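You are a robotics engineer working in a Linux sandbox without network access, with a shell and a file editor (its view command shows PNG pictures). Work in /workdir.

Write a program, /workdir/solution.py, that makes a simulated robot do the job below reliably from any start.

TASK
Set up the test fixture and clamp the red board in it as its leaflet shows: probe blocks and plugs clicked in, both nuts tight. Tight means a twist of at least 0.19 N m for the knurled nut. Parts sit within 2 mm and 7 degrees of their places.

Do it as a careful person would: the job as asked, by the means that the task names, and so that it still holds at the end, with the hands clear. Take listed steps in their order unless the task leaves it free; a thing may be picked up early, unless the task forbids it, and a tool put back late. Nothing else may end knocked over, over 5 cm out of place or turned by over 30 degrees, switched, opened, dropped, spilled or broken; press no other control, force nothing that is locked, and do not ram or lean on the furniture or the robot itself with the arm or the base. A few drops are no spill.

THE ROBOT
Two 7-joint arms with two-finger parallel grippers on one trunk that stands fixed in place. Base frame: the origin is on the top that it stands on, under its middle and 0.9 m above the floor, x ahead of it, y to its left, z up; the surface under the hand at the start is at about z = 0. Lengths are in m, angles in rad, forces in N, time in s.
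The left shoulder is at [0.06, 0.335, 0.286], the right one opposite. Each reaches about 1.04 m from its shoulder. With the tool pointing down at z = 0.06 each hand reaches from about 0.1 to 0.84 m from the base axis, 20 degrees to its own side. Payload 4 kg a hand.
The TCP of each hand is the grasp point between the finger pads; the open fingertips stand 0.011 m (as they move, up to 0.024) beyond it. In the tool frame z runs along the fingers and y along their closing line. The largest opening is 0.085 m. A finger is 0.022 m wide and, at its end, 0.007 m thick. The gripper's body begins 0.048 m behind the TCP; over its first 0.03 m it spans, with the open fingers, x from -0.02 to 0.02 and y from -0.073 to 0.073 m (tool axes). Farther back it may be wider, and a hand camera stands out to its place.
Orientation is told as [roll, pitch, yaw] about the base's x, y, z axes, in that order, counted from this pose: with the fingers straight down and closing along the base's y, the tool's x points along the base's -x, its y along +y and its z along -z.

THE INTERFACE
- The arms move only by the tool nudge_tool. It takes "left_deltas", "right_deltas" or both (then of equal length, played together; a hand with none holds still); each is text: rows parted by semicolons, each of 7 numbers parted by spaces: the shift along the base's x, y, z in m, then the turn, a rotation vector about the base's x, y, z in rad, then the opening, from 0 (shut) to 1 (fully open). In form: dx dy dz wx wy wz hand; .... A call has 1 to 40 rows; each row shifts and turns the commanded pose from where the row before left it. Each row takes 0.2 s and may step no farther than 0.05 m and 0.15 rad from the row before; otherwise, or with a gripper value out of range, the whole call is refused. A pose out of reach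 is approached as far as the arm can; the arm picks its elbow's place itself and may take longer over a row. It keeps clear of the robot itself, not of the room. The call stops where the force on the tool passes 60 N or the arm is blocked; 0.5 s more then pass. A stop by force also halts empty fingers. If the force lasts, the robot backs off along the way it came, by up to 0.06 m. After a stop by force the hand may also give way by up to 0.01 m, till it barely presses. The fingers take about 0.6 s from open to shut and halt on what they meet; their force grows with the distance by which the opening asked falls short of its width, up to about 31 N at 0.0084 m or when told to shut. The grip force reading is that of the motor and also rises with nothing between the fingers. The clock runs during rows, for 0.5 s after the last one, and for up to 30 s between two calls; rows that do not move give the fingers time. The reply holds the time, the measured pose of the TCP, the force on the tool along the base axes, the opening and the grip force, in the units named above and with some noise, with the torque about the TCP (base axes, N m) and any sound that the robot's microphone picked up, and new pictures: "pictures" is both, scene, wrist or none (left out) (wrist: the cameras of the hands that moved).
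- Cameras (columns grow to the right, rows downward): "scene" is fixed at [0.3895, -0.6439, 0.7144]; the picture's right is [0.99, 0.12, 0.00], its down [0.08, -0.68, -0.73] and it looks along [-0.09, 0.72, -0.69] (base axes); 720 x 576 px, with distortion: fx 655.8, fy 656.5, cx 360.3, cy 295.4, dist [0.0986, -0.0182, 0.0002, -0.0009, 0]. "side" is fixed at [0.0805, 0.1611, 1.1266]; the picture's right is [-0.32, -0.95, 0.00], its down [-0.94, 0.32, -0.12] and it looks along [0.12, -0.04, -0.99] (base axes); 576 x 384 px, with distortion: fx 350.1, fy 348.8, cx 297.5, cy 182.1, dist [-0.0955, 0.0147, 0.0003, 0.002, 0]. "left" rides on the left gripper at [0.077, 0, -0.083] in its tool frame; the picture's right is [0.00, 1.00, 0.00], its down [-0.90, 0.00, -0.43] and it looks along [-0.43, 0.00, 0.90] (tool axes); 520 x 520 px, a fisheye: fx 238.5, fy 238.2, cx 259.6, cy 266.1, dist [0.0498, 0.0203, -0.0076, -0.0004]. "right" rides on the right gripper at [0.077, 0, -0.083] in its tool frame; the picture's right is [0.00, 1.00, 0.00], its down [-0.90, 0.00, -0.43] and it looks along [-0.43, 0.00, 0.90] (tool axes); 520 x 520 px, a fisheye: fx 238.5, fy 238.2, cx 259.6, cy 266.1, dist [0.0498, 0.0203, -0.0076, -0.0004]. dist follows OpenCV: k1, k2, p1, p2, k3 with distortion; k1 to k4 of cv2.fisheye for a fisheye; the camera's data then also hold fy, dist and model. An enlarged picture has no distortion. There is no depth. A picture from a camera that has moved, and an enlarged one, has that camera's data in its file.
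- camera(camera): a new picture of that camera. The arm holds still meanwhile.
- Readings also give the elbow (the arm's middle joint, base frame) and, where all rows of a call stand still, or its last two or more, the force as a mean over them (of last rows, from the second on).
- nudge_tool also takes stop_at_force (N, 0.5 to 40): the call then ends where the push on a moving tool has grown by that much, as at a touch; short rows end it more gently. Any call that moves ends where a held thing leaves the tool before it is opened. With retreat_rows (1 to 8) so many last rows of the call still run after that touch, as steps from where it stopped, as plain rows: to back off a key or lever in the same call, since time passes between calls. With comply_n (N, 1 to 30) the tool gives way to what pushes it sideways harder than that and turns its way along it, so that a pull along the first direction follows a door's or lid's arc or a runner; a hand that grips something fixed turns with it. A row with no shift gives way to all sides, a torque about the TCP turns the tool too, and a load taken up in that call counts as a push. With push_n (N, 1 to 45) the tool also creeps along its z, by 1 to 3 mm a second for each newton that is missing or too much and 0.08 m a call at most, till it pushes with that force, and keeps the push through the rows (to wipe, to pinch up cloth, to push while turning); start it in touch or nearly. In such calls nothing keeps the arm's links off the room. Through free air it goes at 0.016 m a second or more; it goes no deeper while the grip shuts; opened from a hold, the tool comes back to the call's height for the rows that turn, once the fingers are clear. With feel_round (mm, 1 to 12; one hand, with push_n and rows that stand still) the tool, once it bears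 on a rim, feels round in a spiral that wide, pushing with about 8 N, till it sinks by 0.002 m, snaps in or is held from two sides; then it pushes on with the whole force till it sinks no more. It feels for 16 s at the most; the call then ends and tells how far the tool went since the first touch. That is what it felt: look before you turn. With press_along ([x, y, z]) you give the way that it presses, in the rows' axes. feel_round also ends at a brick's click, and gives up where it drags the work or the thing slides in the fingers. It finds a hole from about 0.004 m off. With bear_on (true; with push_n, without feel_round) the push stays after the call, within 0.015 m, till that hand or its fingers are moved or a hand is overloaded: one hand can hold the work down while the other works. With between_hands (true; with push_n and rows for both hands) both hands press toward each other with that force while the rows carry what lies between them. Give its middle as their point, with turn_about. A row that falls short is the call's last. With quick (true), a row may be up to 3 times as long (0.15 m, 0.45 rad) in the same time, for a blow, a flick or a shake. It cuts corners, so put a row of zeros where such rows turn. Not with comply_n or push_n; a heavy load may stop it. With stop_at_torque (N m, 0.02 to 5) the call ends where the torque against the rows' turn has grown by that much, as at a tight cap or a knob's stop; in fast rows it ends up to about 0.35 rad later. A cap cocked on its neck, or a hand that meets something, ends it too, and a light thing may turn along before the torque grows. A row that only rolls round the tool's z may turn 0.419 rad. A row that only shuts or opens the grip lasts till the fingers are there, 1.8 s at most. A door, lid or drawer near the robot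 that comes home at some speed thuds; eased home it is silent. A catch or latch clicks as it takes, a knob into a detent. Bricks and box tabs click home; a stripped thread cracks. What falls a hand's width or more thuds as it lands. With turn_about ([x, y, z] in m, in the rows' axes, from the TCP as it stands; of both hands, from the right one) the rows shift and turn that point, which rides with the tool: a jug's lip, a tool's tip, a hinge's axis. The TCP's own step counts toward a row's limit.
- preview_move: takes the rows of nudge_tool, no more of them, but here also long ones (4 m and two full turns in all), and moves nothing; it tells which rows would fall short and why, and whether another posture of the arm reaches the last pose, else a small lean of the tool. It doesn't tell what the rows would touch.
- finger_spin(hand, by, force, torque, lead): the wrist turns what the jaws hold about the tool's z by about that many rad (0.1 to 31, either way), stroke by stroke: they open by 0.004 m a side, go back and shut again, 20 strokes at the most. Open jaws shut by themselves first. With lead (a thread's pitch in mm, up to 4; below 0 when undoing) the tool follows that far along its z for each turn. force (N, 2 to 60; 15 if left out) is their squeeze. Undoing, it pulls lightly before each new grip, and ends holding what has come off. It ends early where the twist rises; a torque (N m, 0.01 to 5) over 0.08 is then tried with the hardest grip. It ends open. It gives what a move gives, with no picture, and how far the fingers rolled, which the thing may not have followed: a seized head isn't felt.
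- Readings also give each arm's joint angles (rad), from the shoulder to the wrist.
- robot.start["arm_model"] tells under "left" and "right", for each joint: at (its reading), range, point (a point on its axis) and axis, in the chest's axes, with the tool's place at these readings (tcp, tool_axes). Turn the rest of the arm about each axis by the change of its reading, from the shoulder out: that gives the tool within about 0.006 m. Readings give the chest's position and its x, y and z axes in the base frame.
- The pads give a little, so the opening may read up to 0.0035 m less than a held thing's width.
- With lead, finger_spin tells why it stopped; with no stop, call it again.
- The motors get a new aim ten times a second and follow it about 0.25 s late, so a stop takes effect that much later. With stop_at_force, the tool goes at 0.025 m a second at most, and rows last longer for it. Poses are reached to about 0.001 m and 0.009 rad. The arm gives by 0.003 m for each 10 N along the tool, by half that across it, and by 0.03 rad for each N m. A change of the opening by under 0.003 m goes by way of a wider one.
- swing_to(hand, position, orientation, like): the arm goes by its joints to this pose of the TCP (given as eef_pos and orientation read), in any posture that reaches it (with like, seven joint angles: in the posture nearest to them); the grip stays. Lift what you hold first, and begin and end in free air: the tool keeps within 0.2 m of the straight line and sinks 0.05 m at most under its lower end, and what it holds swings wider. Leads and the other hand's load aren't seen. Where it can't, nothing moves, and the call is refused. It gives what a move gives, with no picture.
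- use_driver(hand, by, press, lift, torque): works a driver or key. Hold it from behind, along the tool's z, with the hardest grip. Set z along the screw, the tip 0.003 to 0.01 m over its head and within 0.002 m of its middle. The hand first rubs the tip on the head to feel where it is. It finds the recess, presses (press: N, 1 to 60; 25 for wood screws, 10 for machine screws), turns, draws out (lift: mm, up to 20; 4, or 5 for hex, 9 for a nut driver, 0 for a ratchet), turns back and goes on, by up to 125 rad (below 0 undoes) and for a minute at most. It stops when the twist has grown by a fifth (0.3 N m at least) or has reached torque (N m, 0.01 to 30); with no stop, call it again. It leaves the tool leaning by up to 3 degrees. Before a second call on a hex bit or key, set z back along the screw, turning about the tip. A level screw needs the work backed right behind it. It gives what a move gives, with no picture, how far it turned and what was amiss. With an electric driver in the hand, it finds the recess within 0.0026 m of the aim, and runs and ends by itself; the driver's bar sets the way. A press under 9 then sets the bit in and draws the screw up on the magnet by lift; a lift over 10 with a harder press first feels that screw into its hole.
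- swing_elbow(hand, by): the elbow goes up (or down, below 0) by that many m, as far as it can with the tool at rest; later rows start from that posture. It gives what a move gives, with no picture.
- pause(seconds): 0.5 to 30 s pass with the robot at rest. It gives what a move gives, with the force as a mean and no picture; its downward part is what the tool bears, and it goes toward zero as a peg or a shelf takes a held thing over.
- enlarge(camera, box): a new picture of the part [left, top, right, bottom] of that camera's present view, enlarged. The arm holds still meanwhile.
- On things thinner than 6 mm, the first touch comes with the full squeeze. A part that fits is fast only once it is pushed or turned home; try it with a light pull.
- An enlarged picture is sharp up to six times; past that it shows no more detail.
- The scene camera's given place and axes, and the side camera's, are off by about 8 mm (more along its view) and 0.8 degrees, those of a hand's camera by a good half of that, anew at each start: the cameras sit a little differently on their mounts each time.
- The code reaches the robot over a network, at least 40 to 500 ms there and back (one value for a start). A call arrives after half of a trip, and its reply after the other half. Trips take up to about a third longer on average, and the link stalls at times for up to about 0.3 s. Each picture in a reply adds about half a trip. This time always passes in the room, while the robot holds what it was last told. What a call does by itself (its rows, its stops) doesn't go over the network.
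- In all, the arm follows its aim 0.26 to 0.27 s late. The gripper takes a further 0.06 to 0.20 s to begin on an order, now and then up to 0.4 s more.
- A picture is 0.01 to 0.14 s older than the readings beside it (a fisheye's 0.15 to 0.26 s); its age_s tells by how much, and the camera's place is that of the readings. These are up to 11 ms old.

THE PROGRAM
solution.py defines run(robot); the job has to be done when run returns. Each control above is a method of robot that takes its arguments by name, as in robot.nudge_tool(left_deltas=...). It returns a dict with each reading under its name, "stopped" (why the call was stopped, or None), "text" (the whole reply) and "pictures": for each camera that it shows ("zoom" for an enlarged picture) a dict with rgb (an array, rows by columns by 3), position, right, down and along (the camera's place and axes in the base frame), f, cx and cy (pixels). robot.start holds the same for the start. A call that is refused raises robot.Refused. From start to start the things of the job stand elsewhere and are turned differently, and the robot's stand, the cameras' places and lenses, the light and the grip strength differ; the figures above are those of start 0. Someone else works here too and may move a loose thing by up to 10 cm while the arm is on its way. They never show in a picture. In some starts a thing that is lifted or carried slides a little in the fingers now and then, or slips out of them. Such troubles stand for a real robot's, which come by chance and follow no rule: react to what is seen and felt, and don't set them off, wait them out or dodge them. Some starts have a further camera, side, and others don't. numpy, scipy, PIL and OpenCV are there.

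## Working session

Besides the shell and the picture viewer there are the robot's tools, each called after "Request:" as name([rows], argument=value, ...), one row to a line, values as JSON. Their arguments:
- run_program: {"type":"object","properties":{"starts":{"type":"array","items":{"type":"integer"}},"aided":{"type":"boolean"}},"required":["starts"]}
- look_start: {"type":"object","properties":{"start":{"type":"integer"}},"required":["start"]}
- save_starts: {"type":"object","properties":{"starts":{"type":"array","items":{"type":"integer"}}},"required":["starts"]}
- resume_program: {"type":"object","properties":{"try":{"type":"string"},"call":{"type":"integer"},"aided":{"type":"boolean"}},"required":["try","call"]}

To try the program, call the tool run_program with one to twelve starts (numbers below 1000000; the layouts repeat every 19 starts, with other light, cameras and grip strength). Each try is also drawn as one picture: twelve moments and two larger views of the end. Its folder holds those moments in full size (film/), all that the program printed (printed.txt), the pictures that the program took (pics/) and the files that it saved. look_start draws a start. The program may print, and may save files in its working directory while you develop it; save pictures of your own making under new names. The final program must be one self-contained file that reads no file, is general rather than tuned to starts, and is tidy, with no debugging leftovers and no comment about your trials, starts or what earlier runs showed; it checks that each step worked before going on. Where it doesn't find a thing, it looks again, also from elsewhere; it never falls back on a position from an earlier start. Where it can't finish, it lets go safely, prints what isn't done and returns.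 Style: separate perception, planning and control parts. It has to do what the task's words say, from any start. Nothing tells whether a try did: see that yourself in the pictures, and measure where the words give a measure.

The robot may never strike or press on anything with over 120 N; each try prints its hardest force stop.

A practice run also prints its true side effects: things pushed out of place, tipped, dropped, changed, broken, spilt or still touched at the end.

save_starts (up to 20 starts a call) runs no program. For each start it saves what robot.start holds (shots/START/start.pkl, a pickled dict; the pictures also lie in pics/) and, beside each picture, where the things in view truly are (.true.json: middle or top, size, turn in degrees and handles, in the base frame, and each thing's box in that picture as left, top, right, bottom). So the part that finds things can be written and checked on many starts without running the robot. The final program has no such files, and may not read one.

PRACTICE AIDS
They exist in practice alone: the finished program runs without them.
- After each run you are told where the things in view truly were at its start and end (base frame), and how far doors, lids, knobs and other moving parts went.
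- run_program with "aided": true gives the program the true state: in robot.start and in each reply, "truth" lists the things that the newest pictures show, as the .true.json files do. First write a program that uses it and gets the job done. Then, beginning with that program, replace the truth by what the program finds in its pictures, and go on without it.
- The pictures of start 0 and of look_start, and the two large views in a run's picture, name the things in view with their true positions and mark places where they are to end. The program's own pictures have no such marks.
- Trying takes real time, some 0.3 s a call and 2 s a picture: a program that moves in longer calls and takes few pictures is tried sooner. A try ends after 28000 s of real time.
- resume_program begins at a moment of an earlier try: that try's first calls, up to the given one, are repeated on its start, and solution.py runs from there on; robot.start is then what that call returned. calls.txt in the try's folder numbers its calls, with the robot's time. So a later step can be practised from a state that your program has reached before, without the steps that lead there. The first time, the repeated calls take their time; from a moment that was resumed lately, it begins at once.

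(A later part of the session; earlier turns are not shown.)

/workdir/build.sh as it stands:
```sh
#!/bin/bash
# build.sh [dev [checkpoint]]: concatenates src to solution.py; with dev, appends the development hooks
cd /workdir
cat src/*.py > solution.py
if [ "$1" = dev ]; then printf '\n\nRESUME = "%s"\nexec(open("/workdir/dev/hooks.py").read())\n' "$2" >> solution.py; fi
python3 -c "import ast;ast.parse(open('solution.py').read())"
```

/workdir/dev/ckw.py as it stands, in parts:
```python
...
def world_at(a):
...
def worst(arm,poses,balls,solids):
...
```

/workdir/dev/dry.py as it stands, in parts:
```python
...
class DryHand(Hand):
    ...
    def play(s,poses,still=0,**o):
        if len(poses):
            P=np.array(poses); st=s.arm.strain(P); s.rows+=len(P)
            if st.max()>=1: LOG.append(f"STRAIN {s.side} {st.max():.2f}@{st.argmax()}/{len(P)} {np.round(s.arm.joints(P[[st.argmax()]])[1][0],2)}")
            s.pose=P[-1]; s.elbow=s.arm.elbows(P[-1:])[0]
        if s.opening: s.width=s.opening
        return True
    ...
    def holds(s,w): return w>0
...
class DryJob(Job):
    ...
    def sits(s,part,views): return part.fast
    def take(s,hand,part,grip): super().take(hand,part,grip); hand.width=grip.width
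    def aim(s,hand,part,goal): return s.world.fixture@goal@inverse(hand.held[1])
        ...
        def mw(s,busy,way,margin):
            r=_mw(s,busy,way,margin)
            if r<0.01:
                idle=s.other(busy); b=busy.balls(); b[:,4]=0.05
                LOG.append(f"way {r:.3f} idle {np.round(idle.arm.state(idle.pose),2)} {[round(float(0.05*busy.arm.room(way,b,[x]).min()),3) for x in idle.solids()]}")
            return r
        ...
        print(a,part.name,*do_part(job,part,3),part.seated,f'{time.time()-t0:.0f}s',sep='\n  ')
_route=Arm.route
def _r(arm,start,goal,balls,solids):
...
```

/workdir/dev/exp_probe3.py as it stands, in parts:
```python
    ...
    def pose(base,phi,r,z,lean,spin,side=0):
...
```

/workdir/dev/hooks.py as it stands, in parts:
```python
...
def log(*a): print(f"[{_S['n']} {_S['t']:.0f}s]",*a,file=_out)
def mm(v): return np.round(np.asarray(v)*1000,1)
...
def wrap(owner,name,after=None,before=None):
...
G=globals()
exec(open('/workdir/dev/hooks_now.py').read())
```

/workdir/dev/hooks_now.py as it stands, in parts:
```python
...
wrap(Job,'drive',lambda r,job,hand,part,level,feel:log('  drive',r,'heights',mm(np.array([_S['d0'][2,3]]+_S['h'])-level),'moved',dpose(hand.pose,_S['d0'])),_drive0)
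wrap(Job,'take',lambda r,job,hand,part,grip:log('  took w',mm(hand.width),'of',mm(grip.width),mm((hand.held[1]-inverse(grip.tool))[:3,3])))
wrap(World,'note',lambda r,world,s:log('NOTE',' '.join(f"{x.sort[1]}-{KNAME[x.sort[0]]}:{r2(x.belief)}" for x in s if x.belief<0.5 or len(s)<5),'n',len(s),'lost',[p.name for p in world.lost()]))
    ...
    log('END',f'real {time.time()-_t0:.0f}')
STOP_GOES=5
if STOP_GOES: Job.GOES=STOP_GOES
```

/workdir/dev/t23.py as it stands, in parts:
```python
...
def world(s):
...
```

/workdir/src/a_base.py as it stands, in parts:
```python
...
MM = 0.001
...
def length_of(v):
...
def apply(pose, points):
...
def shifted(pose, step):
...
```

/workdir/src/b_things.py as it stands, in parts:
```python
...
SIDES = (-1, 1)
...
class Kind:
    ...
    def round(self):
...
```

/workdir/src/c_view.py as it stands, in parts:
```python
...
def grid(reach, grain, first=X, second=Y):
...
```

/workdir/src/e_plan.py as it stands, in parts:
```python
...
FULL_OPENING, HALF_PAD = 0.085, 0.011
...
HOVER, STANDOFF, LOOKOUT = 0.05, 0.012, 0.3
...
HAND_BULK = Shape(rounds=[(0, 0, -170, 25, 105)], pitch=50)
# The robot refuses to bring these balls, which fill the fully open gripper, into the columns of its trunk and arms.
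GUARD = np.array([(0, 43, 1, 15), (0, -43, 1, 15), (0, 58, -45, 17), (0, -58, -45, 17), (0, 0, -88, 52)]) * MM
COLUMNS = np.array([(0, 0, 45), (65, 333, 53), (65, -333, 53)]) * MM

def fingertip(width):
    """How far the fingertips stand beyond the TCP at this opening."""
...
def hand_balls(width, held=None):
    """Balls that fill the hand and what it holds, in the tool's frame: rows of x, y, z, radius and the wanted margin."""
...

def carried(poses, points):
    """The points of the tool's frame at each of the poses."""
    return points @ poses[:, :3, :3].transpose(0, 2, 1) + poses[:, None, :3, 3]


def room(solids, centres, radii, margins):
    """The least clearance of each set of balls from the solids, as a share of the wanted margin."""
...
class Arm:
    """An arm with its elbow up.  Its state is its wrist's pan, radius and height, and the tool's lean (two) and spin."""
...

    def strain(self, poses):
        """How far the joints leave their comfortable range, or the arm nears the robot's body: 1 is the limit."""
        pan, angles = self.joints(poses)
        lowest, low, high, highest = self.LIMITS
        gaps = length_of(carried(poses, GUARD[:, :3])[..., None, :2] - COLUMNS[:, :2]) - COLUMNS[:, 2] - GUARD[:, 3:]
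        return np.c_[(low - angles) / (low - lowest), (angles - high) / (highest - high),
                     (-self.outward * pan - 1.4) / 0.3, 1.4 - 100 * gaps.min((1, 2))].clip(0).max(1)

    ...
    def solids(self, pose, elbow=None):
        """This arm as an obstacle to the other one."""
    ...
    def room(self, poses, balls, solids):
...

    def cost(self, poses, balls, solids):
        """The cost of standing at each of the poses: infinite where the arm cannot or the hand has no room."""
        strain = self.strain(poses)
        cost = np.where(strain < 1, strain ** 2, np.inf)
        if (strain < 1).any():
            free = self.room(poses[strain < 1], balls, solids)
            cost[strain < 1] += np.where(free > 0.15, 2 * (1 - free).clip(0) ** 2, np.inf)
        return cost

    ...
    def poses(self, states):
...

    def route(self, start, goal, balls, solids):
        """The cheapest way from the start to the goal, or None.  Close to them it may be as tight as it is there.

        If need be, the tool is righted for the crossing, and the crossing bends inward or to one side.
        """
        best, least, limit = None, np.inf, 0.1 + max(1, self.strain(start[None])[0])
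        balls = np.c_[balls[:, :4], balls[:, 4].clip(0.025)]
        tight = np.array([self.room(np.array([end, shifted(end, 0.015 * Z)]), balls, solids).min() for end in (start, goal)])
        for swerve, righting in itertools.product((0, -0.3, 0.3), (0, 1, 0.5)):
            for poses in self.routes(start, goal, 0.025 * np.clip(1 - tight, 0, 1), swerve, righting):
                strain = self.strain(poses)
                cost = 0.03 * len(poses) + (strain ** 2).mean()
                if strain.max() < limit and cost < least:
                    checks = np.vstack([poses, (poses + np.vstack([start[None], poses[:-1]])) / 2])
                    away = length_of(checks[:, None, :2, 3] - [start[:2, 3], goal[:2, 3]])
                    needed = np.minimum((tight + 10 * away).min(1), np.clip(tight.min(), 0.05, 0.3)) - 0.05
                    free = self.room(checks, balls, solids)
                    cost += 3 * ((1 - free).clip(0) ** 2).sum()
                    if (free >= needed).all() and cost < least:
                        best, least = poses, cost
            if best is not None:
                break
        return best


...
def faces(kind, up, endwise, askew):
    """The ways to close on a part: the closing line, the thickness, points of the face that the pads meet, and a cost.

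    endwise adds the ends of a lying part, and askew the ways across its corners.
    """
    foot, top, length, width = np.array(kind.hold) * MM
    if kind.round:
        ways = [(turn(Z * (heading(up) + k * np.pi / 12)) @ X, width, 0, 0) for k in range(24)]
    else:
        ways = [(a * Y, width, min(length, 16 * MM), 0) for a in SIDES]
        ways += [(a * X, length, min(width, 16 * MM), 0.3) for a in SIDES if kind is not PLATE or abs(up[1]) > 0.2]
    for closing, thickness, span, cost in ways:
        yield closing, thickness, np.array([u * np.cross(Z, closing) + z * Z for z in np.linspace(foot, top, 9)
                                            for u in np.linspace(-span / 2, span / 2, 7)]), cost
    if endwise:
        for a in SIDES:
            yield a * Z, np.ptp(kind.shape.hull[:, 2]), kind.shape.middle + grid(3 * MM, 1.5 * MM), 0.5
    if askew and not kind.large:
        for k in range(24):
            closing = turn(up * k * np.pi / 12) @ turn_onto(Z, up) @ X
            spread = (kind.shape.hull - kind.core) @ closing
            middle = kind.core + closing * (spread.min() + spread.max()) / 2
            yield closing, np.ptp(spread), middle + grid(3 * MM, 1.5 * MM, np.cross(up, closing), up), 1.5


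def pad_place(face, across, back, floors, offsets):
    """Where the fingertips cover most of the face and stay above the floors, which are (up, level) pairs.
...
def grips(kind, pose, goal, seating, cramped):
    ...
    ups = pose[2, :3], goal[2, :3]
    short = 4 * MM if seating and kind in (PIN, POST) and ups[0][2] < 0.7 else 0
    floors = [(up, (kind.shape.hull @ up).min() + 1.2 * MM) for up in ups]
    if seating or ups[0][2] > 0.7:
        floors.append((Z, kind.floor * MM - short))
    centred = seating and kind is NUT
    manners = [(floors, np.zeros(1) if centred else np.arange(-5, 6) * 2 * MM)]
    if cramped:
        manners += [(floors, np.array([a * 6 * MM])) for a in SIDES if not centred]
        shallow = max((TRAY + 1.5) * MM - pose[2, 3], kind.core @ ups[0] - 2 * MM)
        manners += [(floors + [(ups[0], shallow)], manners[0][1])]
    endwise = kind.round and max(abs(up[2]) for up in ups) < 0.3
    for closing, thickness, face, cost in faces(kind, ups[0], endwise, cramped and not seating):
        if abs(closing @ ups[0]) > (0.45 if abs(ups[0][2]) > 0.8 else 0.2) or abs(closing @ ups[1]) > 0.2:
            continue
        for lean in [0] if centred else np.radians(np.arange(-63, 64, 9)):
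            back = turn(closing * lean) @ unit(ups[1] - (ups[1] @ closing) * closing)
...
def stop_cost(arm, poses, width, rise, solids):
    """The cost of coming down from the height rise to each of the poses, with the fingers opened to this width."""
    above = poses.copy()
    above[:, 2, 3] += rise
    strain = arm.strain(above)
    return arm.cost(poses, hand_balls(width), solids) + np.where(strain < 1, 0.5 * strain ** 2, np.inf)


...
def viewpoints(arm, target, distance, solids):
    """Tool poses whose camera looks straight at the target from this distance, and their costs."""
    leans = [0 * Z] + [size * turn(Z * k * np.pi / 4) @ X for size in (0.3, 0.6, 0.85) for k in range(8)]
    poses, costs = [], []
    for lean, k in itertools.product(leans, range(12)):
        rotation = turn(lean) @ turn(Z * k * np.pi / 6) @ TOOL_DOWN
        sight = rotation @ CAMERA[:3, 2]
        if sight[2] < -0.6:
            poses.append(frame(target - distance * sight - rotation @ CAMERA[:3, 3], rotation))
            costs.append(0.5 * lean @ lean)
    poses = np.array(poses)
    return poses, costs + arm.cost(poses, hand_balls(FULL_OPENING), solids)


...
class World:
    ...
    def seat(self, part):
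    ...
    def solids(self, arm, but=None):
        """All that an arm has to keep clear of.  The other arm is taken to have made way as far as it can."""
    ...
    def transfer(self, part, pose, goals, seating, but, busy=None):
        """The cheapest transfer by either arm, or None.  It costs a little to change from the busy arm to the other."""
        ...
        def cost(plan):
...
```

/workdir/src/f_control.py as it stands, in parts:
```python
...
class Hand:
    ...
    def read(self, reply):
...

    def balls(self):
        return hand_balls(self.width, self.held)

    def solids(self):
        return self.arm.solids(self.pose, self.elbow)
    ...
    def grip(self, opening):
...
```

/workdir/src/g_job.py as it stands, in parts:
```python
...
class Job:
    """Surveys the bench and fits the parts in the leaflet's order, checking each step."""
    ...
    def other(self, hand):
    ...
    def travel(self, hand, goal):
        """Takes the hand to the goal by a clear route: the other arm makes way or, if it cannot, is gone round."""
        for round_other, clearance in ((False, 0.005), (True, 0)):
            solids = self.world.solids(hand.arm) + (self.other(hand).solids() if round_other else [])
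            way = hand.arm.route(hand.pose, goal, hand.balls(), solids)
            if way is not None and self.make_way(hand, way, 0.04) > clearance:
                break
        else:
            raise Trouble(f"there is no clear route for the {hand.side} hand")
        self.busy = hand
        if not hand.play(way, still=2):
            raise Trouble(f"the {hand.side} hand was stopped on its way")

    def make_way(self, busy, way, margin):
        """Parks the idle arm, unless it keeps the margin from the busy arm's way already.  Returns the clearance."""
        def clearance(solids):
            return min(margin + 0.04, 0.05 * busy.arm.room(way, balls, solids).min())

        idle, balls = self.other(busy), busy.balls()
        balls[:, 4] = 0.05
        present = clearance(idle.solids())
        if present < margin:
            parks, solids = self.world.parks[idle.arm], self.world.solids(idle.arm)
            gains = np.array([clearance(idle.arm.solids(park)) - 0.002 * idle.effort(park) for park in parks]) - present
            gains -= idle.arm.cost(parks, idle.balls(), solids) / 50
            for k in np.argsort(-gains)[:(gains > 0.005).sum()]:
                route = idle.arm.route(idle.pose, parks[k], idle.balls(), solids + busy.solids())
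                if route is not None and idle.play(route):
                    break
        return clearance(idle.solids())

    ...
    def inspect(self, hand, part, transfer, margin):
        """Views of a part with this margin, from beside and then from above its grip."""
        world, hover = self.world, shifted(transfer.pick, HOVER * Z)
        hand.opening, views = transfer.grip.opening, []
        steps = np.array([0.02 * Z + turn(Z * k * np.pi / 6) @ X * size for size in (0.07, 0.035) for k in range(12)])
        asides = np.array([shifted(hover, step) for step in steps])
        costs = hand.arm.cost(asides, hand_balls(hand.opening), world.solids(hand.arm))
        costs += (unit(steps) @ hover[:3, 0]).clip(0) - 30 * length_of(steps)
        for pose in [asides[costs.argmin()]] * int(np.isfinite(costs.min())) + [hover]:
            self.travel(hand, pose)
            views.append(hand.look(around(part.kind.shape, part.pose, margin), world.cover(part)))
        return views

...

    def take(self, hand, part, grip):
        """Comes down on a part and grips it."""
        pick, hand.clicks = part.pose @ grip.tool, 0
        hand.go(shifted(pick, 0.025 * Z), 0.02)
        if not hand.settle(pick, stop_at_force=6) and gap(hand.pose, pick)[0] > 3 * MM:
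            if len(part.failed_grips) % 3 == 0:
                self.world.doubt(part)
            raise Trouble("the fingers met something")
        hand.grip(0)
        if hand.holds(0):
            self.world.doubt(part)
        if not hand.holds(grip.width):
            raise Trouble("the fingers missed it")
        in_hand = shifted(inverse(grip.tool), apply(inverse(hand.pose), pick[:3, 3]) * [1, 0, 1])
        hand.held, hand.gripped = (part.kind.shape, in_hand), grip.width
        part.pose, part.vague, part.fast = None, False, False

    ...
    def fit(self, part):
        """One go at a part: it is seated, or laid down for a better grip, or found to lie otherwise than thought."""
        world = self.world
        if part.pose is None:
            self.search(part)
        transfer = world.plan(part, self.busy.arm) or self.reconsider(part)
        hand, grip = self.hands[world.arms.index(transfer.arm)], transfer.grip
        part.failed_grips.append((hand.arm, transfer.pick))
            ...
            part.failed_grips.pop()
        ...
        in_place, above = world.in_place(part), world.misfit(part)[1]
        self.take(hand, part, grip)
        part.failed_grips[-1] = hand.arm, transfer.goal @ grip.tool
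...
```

```bash
cd /workdir; cd dev; OMP_NUM_THREADS=1 python3 t23.py 0 > /tmp/t23_old.txt; cd ..; python3 - <<'E'
import re
def sub(p,a,b):
    s=open(p).read(); assert s.count(a)==1,(a,s.count(a)); open(p,'w').write(s.replace(a,b))
P='src/e_plan.py'; J='src/g_job.py'
sub(P,'''# The robot refuses to bring these balls, which fill the fully open gripper, into the columns of its trunk and arms.
GUARD = np.array([(0, 43, 1, 15), (0, -43, 1, 15), (0, 58, -45, 17), (0, -58, -45, 17), (0, 0, -88, 52)]) * MM
COLUMNS''','''# The columns of the robot's trunk and arms, as (x, y, radius).
COLUMNS''')
sub(P,'''def carried(poses, points):''','''def guard_balls(width):
    """Balls round the gripper that the robot refuses to bring into its own columns: rows of x, y, z and radius."""
    half, tip = width / 2 / MM, fingertip(width) / MM
    pads = [(8 * b, a * (half + 4.5), tip - 8.5, 10) for a in SIDES for b in SIDES]
    return np.array(pads + [(0, 58, -45, 17), (0, -58, -45, 17), (0, 0, -88, 52)]) * MM


def carried(poses, points):''')
sub(P,'''    def strain(self, poses):''','''    def strain(self, poses, width):''')
sub(P,'''        gaps = length_of(carried(poses, GUARD[:, :3])[..., None, :2] - COLUMNS[:, :2]) - COLUMNS[:, 2] - GUARD[:, 3:]
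''','''        guard = guard_balls(width)
        gaps = length_of(carried(poses, guard[:, :3])[..., None, :2] - COLUMNS[:, :2]) - COLUMNS[:, 2] - guard[:, 3:]
''')
sub(P,"1.4 - 100 * gaps.min((1, 2))","1.25 - 100 * gaps.min((1, 2))")
sub(P,'''    def cost(self, poses, balls, solids):
        """The cost of standing at each of the poses: infinite where the arm cannot or the hand has no room."""
        strain = self.strain(poses)''','''    def cost(self, poses, width, solids):
        """The cost of standing at each pose with this opening: infinite where the arm cannot or the hand has no room."""
        strain = self.strain(poses, width)''')
sub(P,"free = self.room(poses[strain < 1], balls, solids)","free = self.room(poses[strain < 1], hand_balls(width), solids)")
sub(P,"def route(self, start, goal, balls, solids):","def route(self, start, goal, width, solids, held=None):")
sub(P,'''0.1 + max(1, self.strain(start[None])[0])
        balls = np.c_[balls[:, :4], balls[:, 4].clip(0.025)]
''','''0.1 + max(1, *self.strain(np.array([start, goal]), width))
        balls = hand_balls(width, held)
        balls[:, 4] = balls[:, 4].clip(0.025)
''')
sub(P,"                strain = self.strain(poses)\n","                strain = self.strain(poses, width)\n")
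sub(P,'''    strain = arm.strain(above)
    return arm.cost(poses, hand_balls(width), solids)''','''    strain = arm.strain(above, width)
    return arm.cost(poses, width, solids)''')
sub(P,"arm.cost(poses, hand_balls(FULL_OPENING), solids)","arm.cost(poses, FULL_OPENING, solids)")
sub(J,"hand.arm.route(hand.pose, goal, hand.balls(), solids)","hand.arm.route(hand.pose, goal, hand.width, solids, hand.held)")
sub(J,"idle, balls = self.other(busy), busy.balls()","idle, balls = self.other(busy), hand_balls(busy.width, busy.held)")
sub(J,"idle.arm.cost(parks, idle.balls(), solids)","idle.arm.cost(parks, idle.width, solids)")
sub(J,"parks[k], idle.balls(), solids","parks[k], idle.width, solids")
sub(J,"hand.arm.cost(asides, hand_balls(hand.opening),","hand.arm.cost(asides, hand.opening,")
sub('src/f_control.py','''    def balls(self):
        return hand_balls(self.width, self.held)

''','')
s=open('dev/dry.py').read(); s=s[:s.index('_route=Arm.route')].replace("s.arm.strain(P)","s.arm.strain(P,s.width)").replace("b=busy.balls()","b=hand_balls(busy.width,busy.held)"); open('dev/dry.py','w').write(s)
E
./build.sh; cd dev; OMP_NUM_THREADS=1 python3 dry.py 032_217:104 032_217:117; cat /tmp/t23_old.txt
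```

```text
032_217:104
  yellow probe block
  L>3.6/45/45
  L0.2/0/0
  True
  7s
032_217:117
  yellow probe block
  none
  none
  there is no way to grip it
  False
  21s
0/0 rows 642 8s
  block[ 79 245]t0 R1.3/18/18
  plug[  94 -249]t0 L1.4/18/18
1/0 rows 683 16s
  block[128 373]t0 L3.1/36/36
2/0 rows 839 10s
  post[118 377]t0 L1.4/45/45
3/0 rows 715 9s
  nut[374 500]t5 L>0.3/18/18 R0.1/0/0
4/0 rows 802 10s
  block[186 436]t0 R1.5/27/27
5/0 rows 731 9s
6/0 rows 812 9s
  pin[457 414]t90 L2.5/45/45 L0.1/0/0
7/0 rows 761 11s
  nut[145 372]t0 R>1.0/27/27 R0.1/0/0
  nut[121 276]t0 R>0.6/27/27 R0.1/0/0
8/0 rows 837 17s
  block[ 99 396]t0 L>3.2/45/45 L0.2/0/0
  post[129 354]t0 L1.5/45/45
  nut[412 329]t15 L>1.0/5/18 R0.1/0/0
9/0 rows 876 12s
  post[407 233]t90 R>0.3/0/0 R3.0/45/45 R0.1/0/0
11/0 rows 650 9s
12/0 rows 747 9s
  nut[265 331]t7 L>0.4/21/18 R0.1/0/0
10/0 rows 804 22s
  block[168 428]t0 L1.9/27/27
  board[160 192]t0 L1.4/27/27
  plug[149 305]t0 R>1.0/18/18 L0.6/9/9
14/0 rows 701 10s
  nut[215 482]t0 L>0.6/27/27 R0.1/0/0
13/0 rows 846 11s
  nut[172 516]t0 L>0.3/18/18 L0.1/0/0
  nut[208 414]t0 L>0.6/27/27 R0.1/0/0
15/0 rows 747 9s
  nut[263 417]t3 L>0.3/17/18 R0.1/0/0
  nut[175 380]t0 R>0.3/18/18 R0.1/0/0
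  plug[ 69 -69]t0 R1.4/27/27
16/0 rows 762 9s
  block[133 446]t0 L2.0/36/36
  nut[202 429]t0 L>0.6/27/27 R0.1/0/0
17/0 rows 645 8s
18/0 rows 781 13s
  board[ 67 477]t0 L>1.7/27/27 L0.8/18/18
  nut[304 682]t3 L1.7/3/0
  plug[231  16]t0 L1.8/18/18
```

```bash
cd /workdir; python3 - <<'E'
def sub(p,a,b):
    s=open(p).read(); assert s.count(a)==1,(a,s.count(a)); open(p,'w').write(s.replace(a,b))
P='src/e_plan.py'; J='src/g_job.py'
sub(P,"0.1 + max(1, *self.strain(np.array([start, goal]), width))","0.1 + max(1, self.strain(start[None], width)[0])")
sub(P,'''    """Balls round the gripper that the robot refuses to bring into its own columns: rows of x, y, z and radius."""
    half, tip = width / 2 / MM, fingertip(width) / MM
    pads = [(8 * b, a * (half + 4.5), tip - 8.5, 10) for a in SIDES for b in SIDES]
''','''    """The balls that the robot keeps out of its own columns, at this opening and shut: rows of x, y, z and radius."""
    pads = [(8 * a, b * (each / 2 / MM + 4.5), fingertip(each) / MM - 8.5, 10)
            for each in (width, 0) for a in SIDES for b in SIDES]
''')
sub(P,'''    endwise adds the ends of a lying part, and askew the ways across its corners.''','''    endwise adds the ends of a lying part, and askew the ways across its corners and close to one end.''')
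sub(P,'''np.cross(up, closing), up), 1.5
''','''np.cross(up, closing), up), 1.5
        for a, b in itertools.product(SIDES, () if kind.round else SIDES):
            yield a * Y, width, kind.core + b * (length / 2 - 5 * MM) * X + grid(3 * MM, 1.5 * MM, X, Z), 1
''')
sub(J,'''    def take(self, hand, part, grip):
        """Comes down on a part and grips it."""
''','''    def take(self, hand, part, grip, seating):
        """Comes down on a part and grips it.  One that is only to be laid down may turn square to the pads."""
''')
sub(J,'''        if not hand.holds(grip.width):
            raise''','''        widths = [grip.width] + [size * MM for size in part.kind.hold[2:] if not seating]
        width = min(widths, key=lambda width: abs(width - hand.width))
        if not hand.holds(width):
            raise''')
sub(J,"(part.kind.shape, in_hand), grip.width","(part.kind.shape, in_hand), width")
sub(J,"self.take(hand, part, grip)","self.take(hand, part, grip, transfer.seating)")
sub('dev/dry.py',"def take(s,hand,part,grip): super().take(hand,part,grip)","def take(s,hand,part,grip,seating): super().take(hand,part,grip,seating)")
sub('dev/hooks_now.py',"lambda r,job,hand,part,grip:log('  took","lambda r,job,hand,part,grip,seating:log('  took")
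E
./build.sh; cd dev; OMP_NUM_THREADS=1 python3 dry.py 032_217:104 032_217:117; OMP_NUM_THREADS=1 python3 t23.py 0 > /tmp/t23_new.txt; diff <(grep -v rows /tmp/t23_old.txt | sort) <(grep -v rows /tmp/t23_new.txt | sort)
```

```text
032_217:104
  yellow probe block
  L>4.5/45/45
  L0.2/0/0
  True
  8s
032_217:117
  yellow probe block
  L>4.4/45/45
  L0.2/0/0
  True
  7s
2c2
<   block[ 99 396]t0 L>3.2/45/45 L0.2/0/0
---
>   block[ 99 396]t0 L>4.5/45/45 L0.2/0/0
9,10c9,10
<   nut[121 276]t0 R>0.6/27/27 R0.1/0/0
<   nut[145 372]t0 R>1.0/27/27 R0.1/0/0
---
>   nut[121 276]t0 R>1.0/18/18 R0.1/0/0
>   nut[145 372]t0 R>1.1/18/18 R0.1/0/0
22d21
<   plug[  94 -249]t0 L1.4/18/18
26,27c25,26
<   post[118 377]t0 L1.4/45/45
<   post[129 354]t0 L1.5/45/45
---
>   post[118 377]t0 FAIL none none no way to grip it
>   post[129 354]t0 R3.1/27/27
28a28
>   sleeve[135 328]t0 R1.6/27/27
```

```bash
cd /workdir; python3 - <<'E'
def sub(p,a,b):
    s=open(p).read(); assert s.count(a)==1,(a,s.count(a)); open(p,'w').write(s.replace(a,b))
P='src/e_plan.py'
sub(P,"[(floors, np.array([a * 6 * MM])) for a in SIDES if not centred]","[(floors, np.array([offset * MM])) for offset in (-6, -3, 0, 3, 6) if not centred]")
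E
./build.sh; cd dev; cat > t51.py <<'E'
from dry import *
import t23,sys
def show(w,p):
    t=time.time(); r=_plan0(w,p,w.arms[0])
    if r is None: return print(p.name,'none')
    g=r.grip; hov=shifted(r.pick,HOVER*Z)
    print(p.name,'LR'[w.arms.index(r.arm)],r.seating,round(r.cost,2),'gripcost',round(g.cost,2),'w',mm(g.width),mm(g.opening),'r',mm(np.hypot(*(r.pick[:2,3]-[.06,.33]))),'tip',mm(apply(g.tool,fingertip(g.width)*Z)),'lean',round(np.degrees(np.arccos(-r.pick[2,2]))),'strain',r.arm.strain(np.array([r.pick,hov]),g.opening),worst(r.arm,r.pick[None],hand_balls(g.opening),w.solids(r.arm,p)),f'{time.time()-t:.0f}s')
import dry; _plan0=dry._plan
for a in ('032_217:104','032_217:117'):
    w,_=world_at(a); show(w,w.parts[1])
for s,xy in ((2,(118,377)),(8,(129,354)),(1,(128,373)),(7,(121,276)),(10,(149,305)),(0,(79,245))):
    w,_=t23.world(s); p=min((p for p in w.parts if p.pose is not None),key=lambda p:np.hypot(*(mm(p.pose[:2,3])-xy)))
    for q in w.parts:
        if q is not p and (w.parts.index(q)<w.parts.index(p) or q.sort==p.sort): q.pose=w.seat(q); q.seated=True
    show(w,p)
E
OMP_NUM_THREADS=1 python3 t51.py
```

```text
yellow probe block L False 4.52 gripcost 3.09 w 15.8 24.8 r 94.9 tip [ 5.4  0.  17.3] lean 45 strain [0.94 0.94] LARGE_TRAY 0.77@0/1 10s
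yellow probe block L False 4.43 gripcost 3.09 w 15.8 24.8 r 87.9 tip [ 5.4  0.  17.3] lean 45 strain [0.94 0.94] OWN_BASE 1.25@0/1 10s
front support post L True 2.38 gripcost 1.52 w 12.0 21.0 r 89.9 tip [ 0.2  0.2 17.3] lean 36 strain [0.78 0.7 ] OWN_BASE 1.28@0/1 0s
front support post L True 2.76 gripcost 1.97 w 12.0 21.0 r 91.5 tip [ 3.6  1.6 17.3] lean 36 strain [0.75 0.66] OWN_BASE 1.27@0/1 0s
blue probe block L True 3.03 gripcost 1.83 w 15.8 24.8 r 93.8 tip [-1.7  0.  16. ] lean 36 strain [0.71 0.62] OWN_BASE 1.27@0/1 12s
right knurled nut R False 0.81 gripcost 0.78 w 26.0 35.0 r 91.1 tip [ 2.  -1.6  7.9] lean 18 strain [0.1 0.1] OTHER_BASE 1.20@0/1 1s
purple plug R False 1.03 gripcost 0.89 w 34.0 43.0 r 97.3 tip [ 0.   2.8 17.4] lean 18 strain [0. 0.] BEYOND 0.82@0/1 19s
orange probe block R True 1.27 gripcost 1.13 w 29.7 38.7 r 91.9 tip [ 0.   2.2 12.9] lean 18 strain [0.07 0.07] MAST 0.78@0/1 0s
```

```bash
cd /workdir; cat >> dev/hooks_now.py <<'E'
STOP_AFTER='yellow probe block'
def _stop(r,job,part):
    if part.seated and part.name==STOP_AFTER: Job.GOES=0
wrap(Job,'fit',_stop)
E
./build.sh dev /workdir/runs/032_start217/ck117.pkl
```

```text
(no output)
```

Request:
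resume_program(try="032_start217", call=117)

```text
start 217: the program ran to its end; ended at 249 s after 40 calls; force stops 0; side effects: none; picture: runs/035_start217/film.png
truly, at the start (base frame, m): test fixture middle [0.362, 0.13, 0.047], turned -90.0 degrees; locating pin middle [0.53, 0.25, 0.016], turned 111.0 degrees; support post middle [0.13, 0.354, 0.012], turned 8.0 degrees; stop sleeve middle [0.315, 0.465, 0.02], turned -41.0 degrees; locating pin middle [0.538, 0.434, 0.016], turned -88.0 degrees; support post middle [0.354, 0.405, 0.016], turned -110.0 degrees; stop sleeve middle [0.507, 0.103, 0.02], turned 30.0 degrees; sensor board middle [0.183, 0.168, 0.007], turned -27.0 degrees; pressure plate middle [0.411, -0.184, 0.026], turned -111.0 degrees; probe block middle [0.52, 0.315, 0.012], turned -71.0 degrees; probe block middle [0.1, 0.396, 0.012], turned -165.0 degrees; probe block middle [0.484, 0.256, 0.012], turned 90.0 degrees; probe block middle [0.076, 0.194, 0.012], turned -109.0 degrees; knurled nut middle [0.499, 0.176, 0.008], turned 2.0 degrees; knurled nut middle [0.415, 0.336, 0.02], turned 1.0 degrees; coding plug middle [0.482, -0.019, 0.016], turned 125.0 degrees
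truly, at the end (base frame, m): test fixture middle [0.362, 0.13, 0.047], turned -90.0 degrees; locating pin middle [0.53, 0.25, 0.016], turned 111.0 degrees; support post middle [0.13, 0.354, 0.012], turned 8.0 degrees; stop sleeve middle [0.315, 0.465, 0.02], turned -41.0 degrees; locating pin middle [0.538, 0.434, 0.016], turned -88.0 degrees; support post middle [0.354, 0.405, 0.016], turned -110.0 degrees; stop sleeve middle [0.507, 0.103, 0.02], turned 30.0 degrees; sensor board middle [0.183, 0.168, 0.007], turned -27.0 degrees; pressure plate middle [0.411, -0.184, 0.026], turned -111.0 degrees; probe block middle [0.399, 0.154, 0.04], turned -90.0 degrees; probe block middle [0.399, 0.106, 0.04], turned -90.0 degrees; probe block middle [0.484, 0.256, 0.012], turned 90.0 degrees; probe block middle [0.076, 0.194, 0.012], turned -109.0 degrees; knurled nut middle [0.499, 0.176, 0.008], turned 2.0 degrees; knurled nut middle [0.415, 0.336, 0.02], turned 1.0 degrees; coding plug middle [0.482, -0.019, 0.016], turned 125.0 degrees
Stopped (blue probe block: it is not seen in its seat).
Not done: blue probe block, orange probe block, front locating pin, back locating pin, back support post, front support post, red board, left stop sleeve, right stop sleeve, pressure plate, left knurled nut, right knurled nut, purple plug, white plug.
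```

```bash
cd /workdir; python3 dev/show.py '035*' 0 999 | cut -c1-220; sed -i "s/STOP_AFTER='yellow probe block'/STOP_AFTER='front support post'/; s/STOP_GOES=5/STOP_GOES=8/" dev/hooks_now.py; ./build.sh dev /workdir/runs/032_start217/ck104.pkl
```

```text
== 035_start217
[118 180s] PLAN yellow probe block L STAGE 4.43 lean 45 45 w 15.8 short 0 real 177
[122 193s] confirm v001 0.68 [-0.4 -1. 0] [0 0 0.2] at [94.8 384. 11.6] tilt 0
[125 198s] took w 16.2 of 15.8 [0.5 0 0]
[127 204s] l 5 {'stop_at_force': 3} [508.8 350.5 46.7] F [0.1, 1.0, 0.1] w 0.0162 row 4 (left hand): the force on the tool changed by as much as was asked; the commanded pose now lies on the row's line, as far along as t
[130 209s] again yellow probe block
[130 209s] PLAN yellow probe block L seat 0.21 lean 0 0 w 15.8 short 0 real 210
[134 213s] confirm v002 0.41 [-4.8 9.3 -12.] [0 0 -0.5] at [515. 340.1 11.6] tilt 0
[134 213s] again yellow probe block
[134 213s] PLAN yellow probe block L seat 0.21 lean 0 0 w 15.8 short 0 real 225
[138 224s] confirm v003 0.82 [-4.6 7.7 0] [0 0 -0.] at [510.4 347.8 11.6] tilt 0
[138 224s] again yellow probe block
[138 224s] PLAN yellow probe block L seat 0.21 lean 0 0 w 15.8 short 0 real 238
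[142 228s] confirm v004 0.85 [-0.4 0 0] [0 0 0.1] at [509.9 347.8 11.6] tilt 0
[145 233s] took w 16.0 of 15.8 [0.1 0 0.1]
[147 236s] fixture v005 0.81 235 [0.2 -0.1 0.1] [0 0 0.1]
[148 236s] held v006 0.78 68 [-1.1 0.2 0.1] [-0.1 -0.7 0]
[151 241s] l 5 push25 f [399. 106.3 61.9] F [-5.2, 2.6, 26.5] w 0.016 heard: snap
[151 241s] drive True heights [11.5 0.5 -0.4] moved [-0.1 -0.9 -11.9] [-0.2 -0.2 0.2]
[154 244s] fixture v007 0.92 107 [0.1 -0.2 0.1] [0 0 -0.1]
[154 244s] seated? v008 0.87 80 [0. 0.1 0] [0 0 -0.1]
[154 244s] SEATED yellow probe block
[154 244s] TROUBLE blue probe block: it is not seen in its seat
[157 248s] END real 285
```

Request:
resume_program(try="032_start217", call=104)

```text
start 217: the program ran to its end; ended at 354 s after 128 calls; force stops 0; side effects: none; picture: runs/036_start217/film.png
truly, at the start (base frame, m): test fixture middle [0.362, 0.13, 0.047], turned -90.0 degrees; locating pin middle [0.53, 0.25, 0.016], turned 111.0 degrees; support post middle [0.13, 0.354, 0.012], turned 8.0 degrees; stop sleeve middle [0.315, 0.465, 0.02], turned -41.0 degrees; locating pin middle [0.538, 0.434, 0.016], turned -88.0 degrees; support post middle [0.354, 0.405, 0.016], turned -110.0 degrees; stop sleeve middle [0.507, 0.103, 0.02], turned 30.0 degrees; sensor board middle [0.183, 0.168, 0.007], turned -27.0 degrees; pressure plate middle [0.411, -0.184, 0.026], turned -111.0 degrees; probe block middle [0.52, 0.315, 0.012], turned -71.0 degrees; probe block middle [0.1, 0.396, 0.012], turned -165.0 degrees; probe block middle [0.484, 0.256, 0.012], turned 90.0 degrees; probe block middle [0.076, 0.194, 0.012], turned -109.0 degrees; knurled nut middle [0.499, 0.176, 0.008], turned 2.0 degrees; knurled nut middle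 [0.415, 0.336, 0.02], turned 1.0 degrees; coding plug middle [0.482, -0.019, 0.016], turned 125.0 degrees
truly, at the end (base frame, m): test fixture middle [0.362, 0.13, 0.047], turned -90.0 degrees; locating pin middle [0.348, 0.186, 0.043], turned 127.0 degrees; support post middle [0.348, 0.074, 0.039], turned -37.0 degrees; stop sleeve middle [0.315, 0.465, 0.02], turned -41.0 degrees; locating pin middle [0.412, 0.074, 0.043], turned -133.0 degrees; support post middle [0.412, 0.186, 0.039], turned -156.0 degrees; stop sleeve middle [0.507, 0.103, 0.02], turned 30.0 degrees; sensor board middle [0.183, 0.168, 0.007], turned -27.0 degrees; pressure plate middle [0.411, -0.184, 0.026], turned -111.0 degrees; probe block middle [0.399, 0.154, 0.04], turned -90.0 degrees; probe block middle [0.399, 0.106, 0.04], turned -90.0 degrees; probe block middle [0.361, 0.154, 0.04], turned 90.0 degrees; probe block middle [0.361, 0.106, 0.04], turned -90.0 degrees; knurled nut middle [0.499, 0.176, 0.008], turned 2.0 degrees; knurled nut middle [0.415, 0.336, 0.02], turned 1.0 degrees; coding plug middle [0.482, -0.019, 0.016], turned 125.0 degrees
Stopped (red board: it is not seen in its seat).
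Not done: red board, left stop sleeve, right stop sleeve, pressure plate, left knurled nut, right knurled nut, purple plug, white plug.
```

```bash
cd /workdir; python3 dev/show.py '036*' 'PLAN|TROUBLE|reach|took|drive|held' | cut -c1-200
```

```text
== 036_start217
[105 138s] PLAN yellow probe block L STAGE 4.52 lean 45 45 w 15.8 short 0 real 165
[112 162s] took w 16.2 of 15.8 [0.2 0 0.9]
[117 174s] PLAN yellow probe block L seat 0.21 lean 0 0 w 15.8 short 0 real 203
[124 184s] took w 16.1 of 15.8 [0.3 0 0]
[127 187s] held v004 0.78 68 [-1. 0.1 0.1] [0 -0.3 0]
[129 191s] drive True heights [10.7 -0.2] moved [0.3 -0.5 -10.9] [-0.4 -0.2 0.1]
[132 194s] PLAN blue probe block L seat 0.22 lean 0 0 w 15.8 short 0 real 233
[139 203s] took w 16.1 of 15.8 [0 0 -0.7]
[142 206s] held v009 0.78 68 [0.2 0.2 0.1] [0 -0.4 0.1]
[144 209s] drive True heights [9.3 -0.3] moved [0.8 -0.2 -9.6] [-0.3 0 0.1]
[147 212s] PLAN orange probe block R seat 1.11 lean 9 9 w 29.7 short 0 real 262
[155 228s] took w 30.2 of 29.7 [-0.1 0 1.3]
[158 232s] held v014 0.7 87 [0.6 0.5 0.1] [0 -1.8 0.1]
[160 235s] drive True heights [10.1 2.1] moved [-0.1 -0.5 -8.] [-0.1 -0.1 0]
[163 238s] PLAN front locating pin R seat 0.2 lean 9 9 w 12.0 short 0 real 298
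[170 252s] took w 11.8 of 12.0 [0.2 0 -0.4]
[173 255s] held v019 0.68 74 [-0.1 0.1 0] [0 -0.5 0]
[176 260s] drive True heights [11.4 1. -0.2] moved [0.6 0.1 -11.6] [0. 0 0.]
[179 263s] PLAN back locating pin L seat 0.11 lean 0 0 w 12.0 short 0 real 337
[187 284s] took w 12.1 of 12.0 [-0.1 0 0.3]
[190 288s] held v024 0.69 80 [0. 0.2 0] [0 -0.3 0]
[193 293s] drive True heights [12.5 -0.1 -0.1] moved [0 -0.3 -12.6] [0. 0 0.]
[196 296s] PLAN back support post L seat 0.2 lean 7 9 w 12.0 short 0 real 378
[203 308s] took w 11.6 of 12.0 [-0.8 0 1.1]
[206 311s] held v029 0.68 43 [-0.1 0.1 0] [0 -0.9 0]
[209 317s] drive True heights [12. 0.5 -0.3] moved [1.1 -0.5 -12.3] [0.1 -0.2 0]
[212 320s] PLAN front support post R seat 2.17 lean 18 18 w 12.0 short 0 real 412
[220 338s] took w 12.1 of 12.0 [-0.7 0 -0.5]
[223 342s] held v034 0.61 60 [0.3 -0.1 -0.1] [0 0.5 0]
[226 347s] drive True heights [11.7 -0.1 -0.3] moved [-0.4 0.4 -12.] [0.3 0.2 0]
[229 350s] TROUBLE red board: it is not seen in its seat
```

```bash
cd /workdir; sed -i "s/STOP_AFTER='front support post'/STOP_AFTER=None/; s/STOP_GOES=8/STOP_GOES=0/" dev/hooks_now.py; ./build.sh; cd dev; time OMP_NUM_THREADS=1 timeout 560 python3 t23.py 1 0 1 2 4 7 8 10 15 16 18 | cut -c1-220
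```

```text
0/1 rows 1452 35s
2/1 rows 1011 13s
4/1 rows 1036 34s
1/1 rows 2112 103s
7/1 rows 1385 43s
8/1 rows 1627 38s
10/1 rows 1404 56s
  sleeve[450 623]t90 L2.8/36/54 STRAIN left 1.05@2/35 [ 1.17  0.58 -0.19  1.99 -0.33]
  nut[406 566]t90 L>1.7/63/27 STRAIN left 1.05@10/14 [ 0.99  1.13 -0.53  1.99  2.63] L0.8/0/0
15/1 rows 1818 58s
  plug[109 108]t180 R>0.2/9/9 L>2.4/63/27 L>3.1/63/27 STRAIN left 1.01@18/68 [ 0.48  2.41 -0.77  1.25  2.9 ] R0.4/0/0
16/1 rows 1570 99s
18/1 rows 1707 140s
  block[268 564]t90 L>1.6/9/9 L3.2/63/27 STRAIN left 1.07@1/30 [ 0.89  2.43 -1.73  1.12 -2.93]
real	5m39.459s
user	10m12.572s
sys	0m1.881s
```

```bash
cd /workdir; mkdir -p bak/src_037; cp src/*.py bak/src_037/; ./build.sh dev; (while sleep 10; do free -m | awk '/Mem/{print $3}'; done > /tmp/mem.txt 2>&1 &) 
```

```text
(no output)
```

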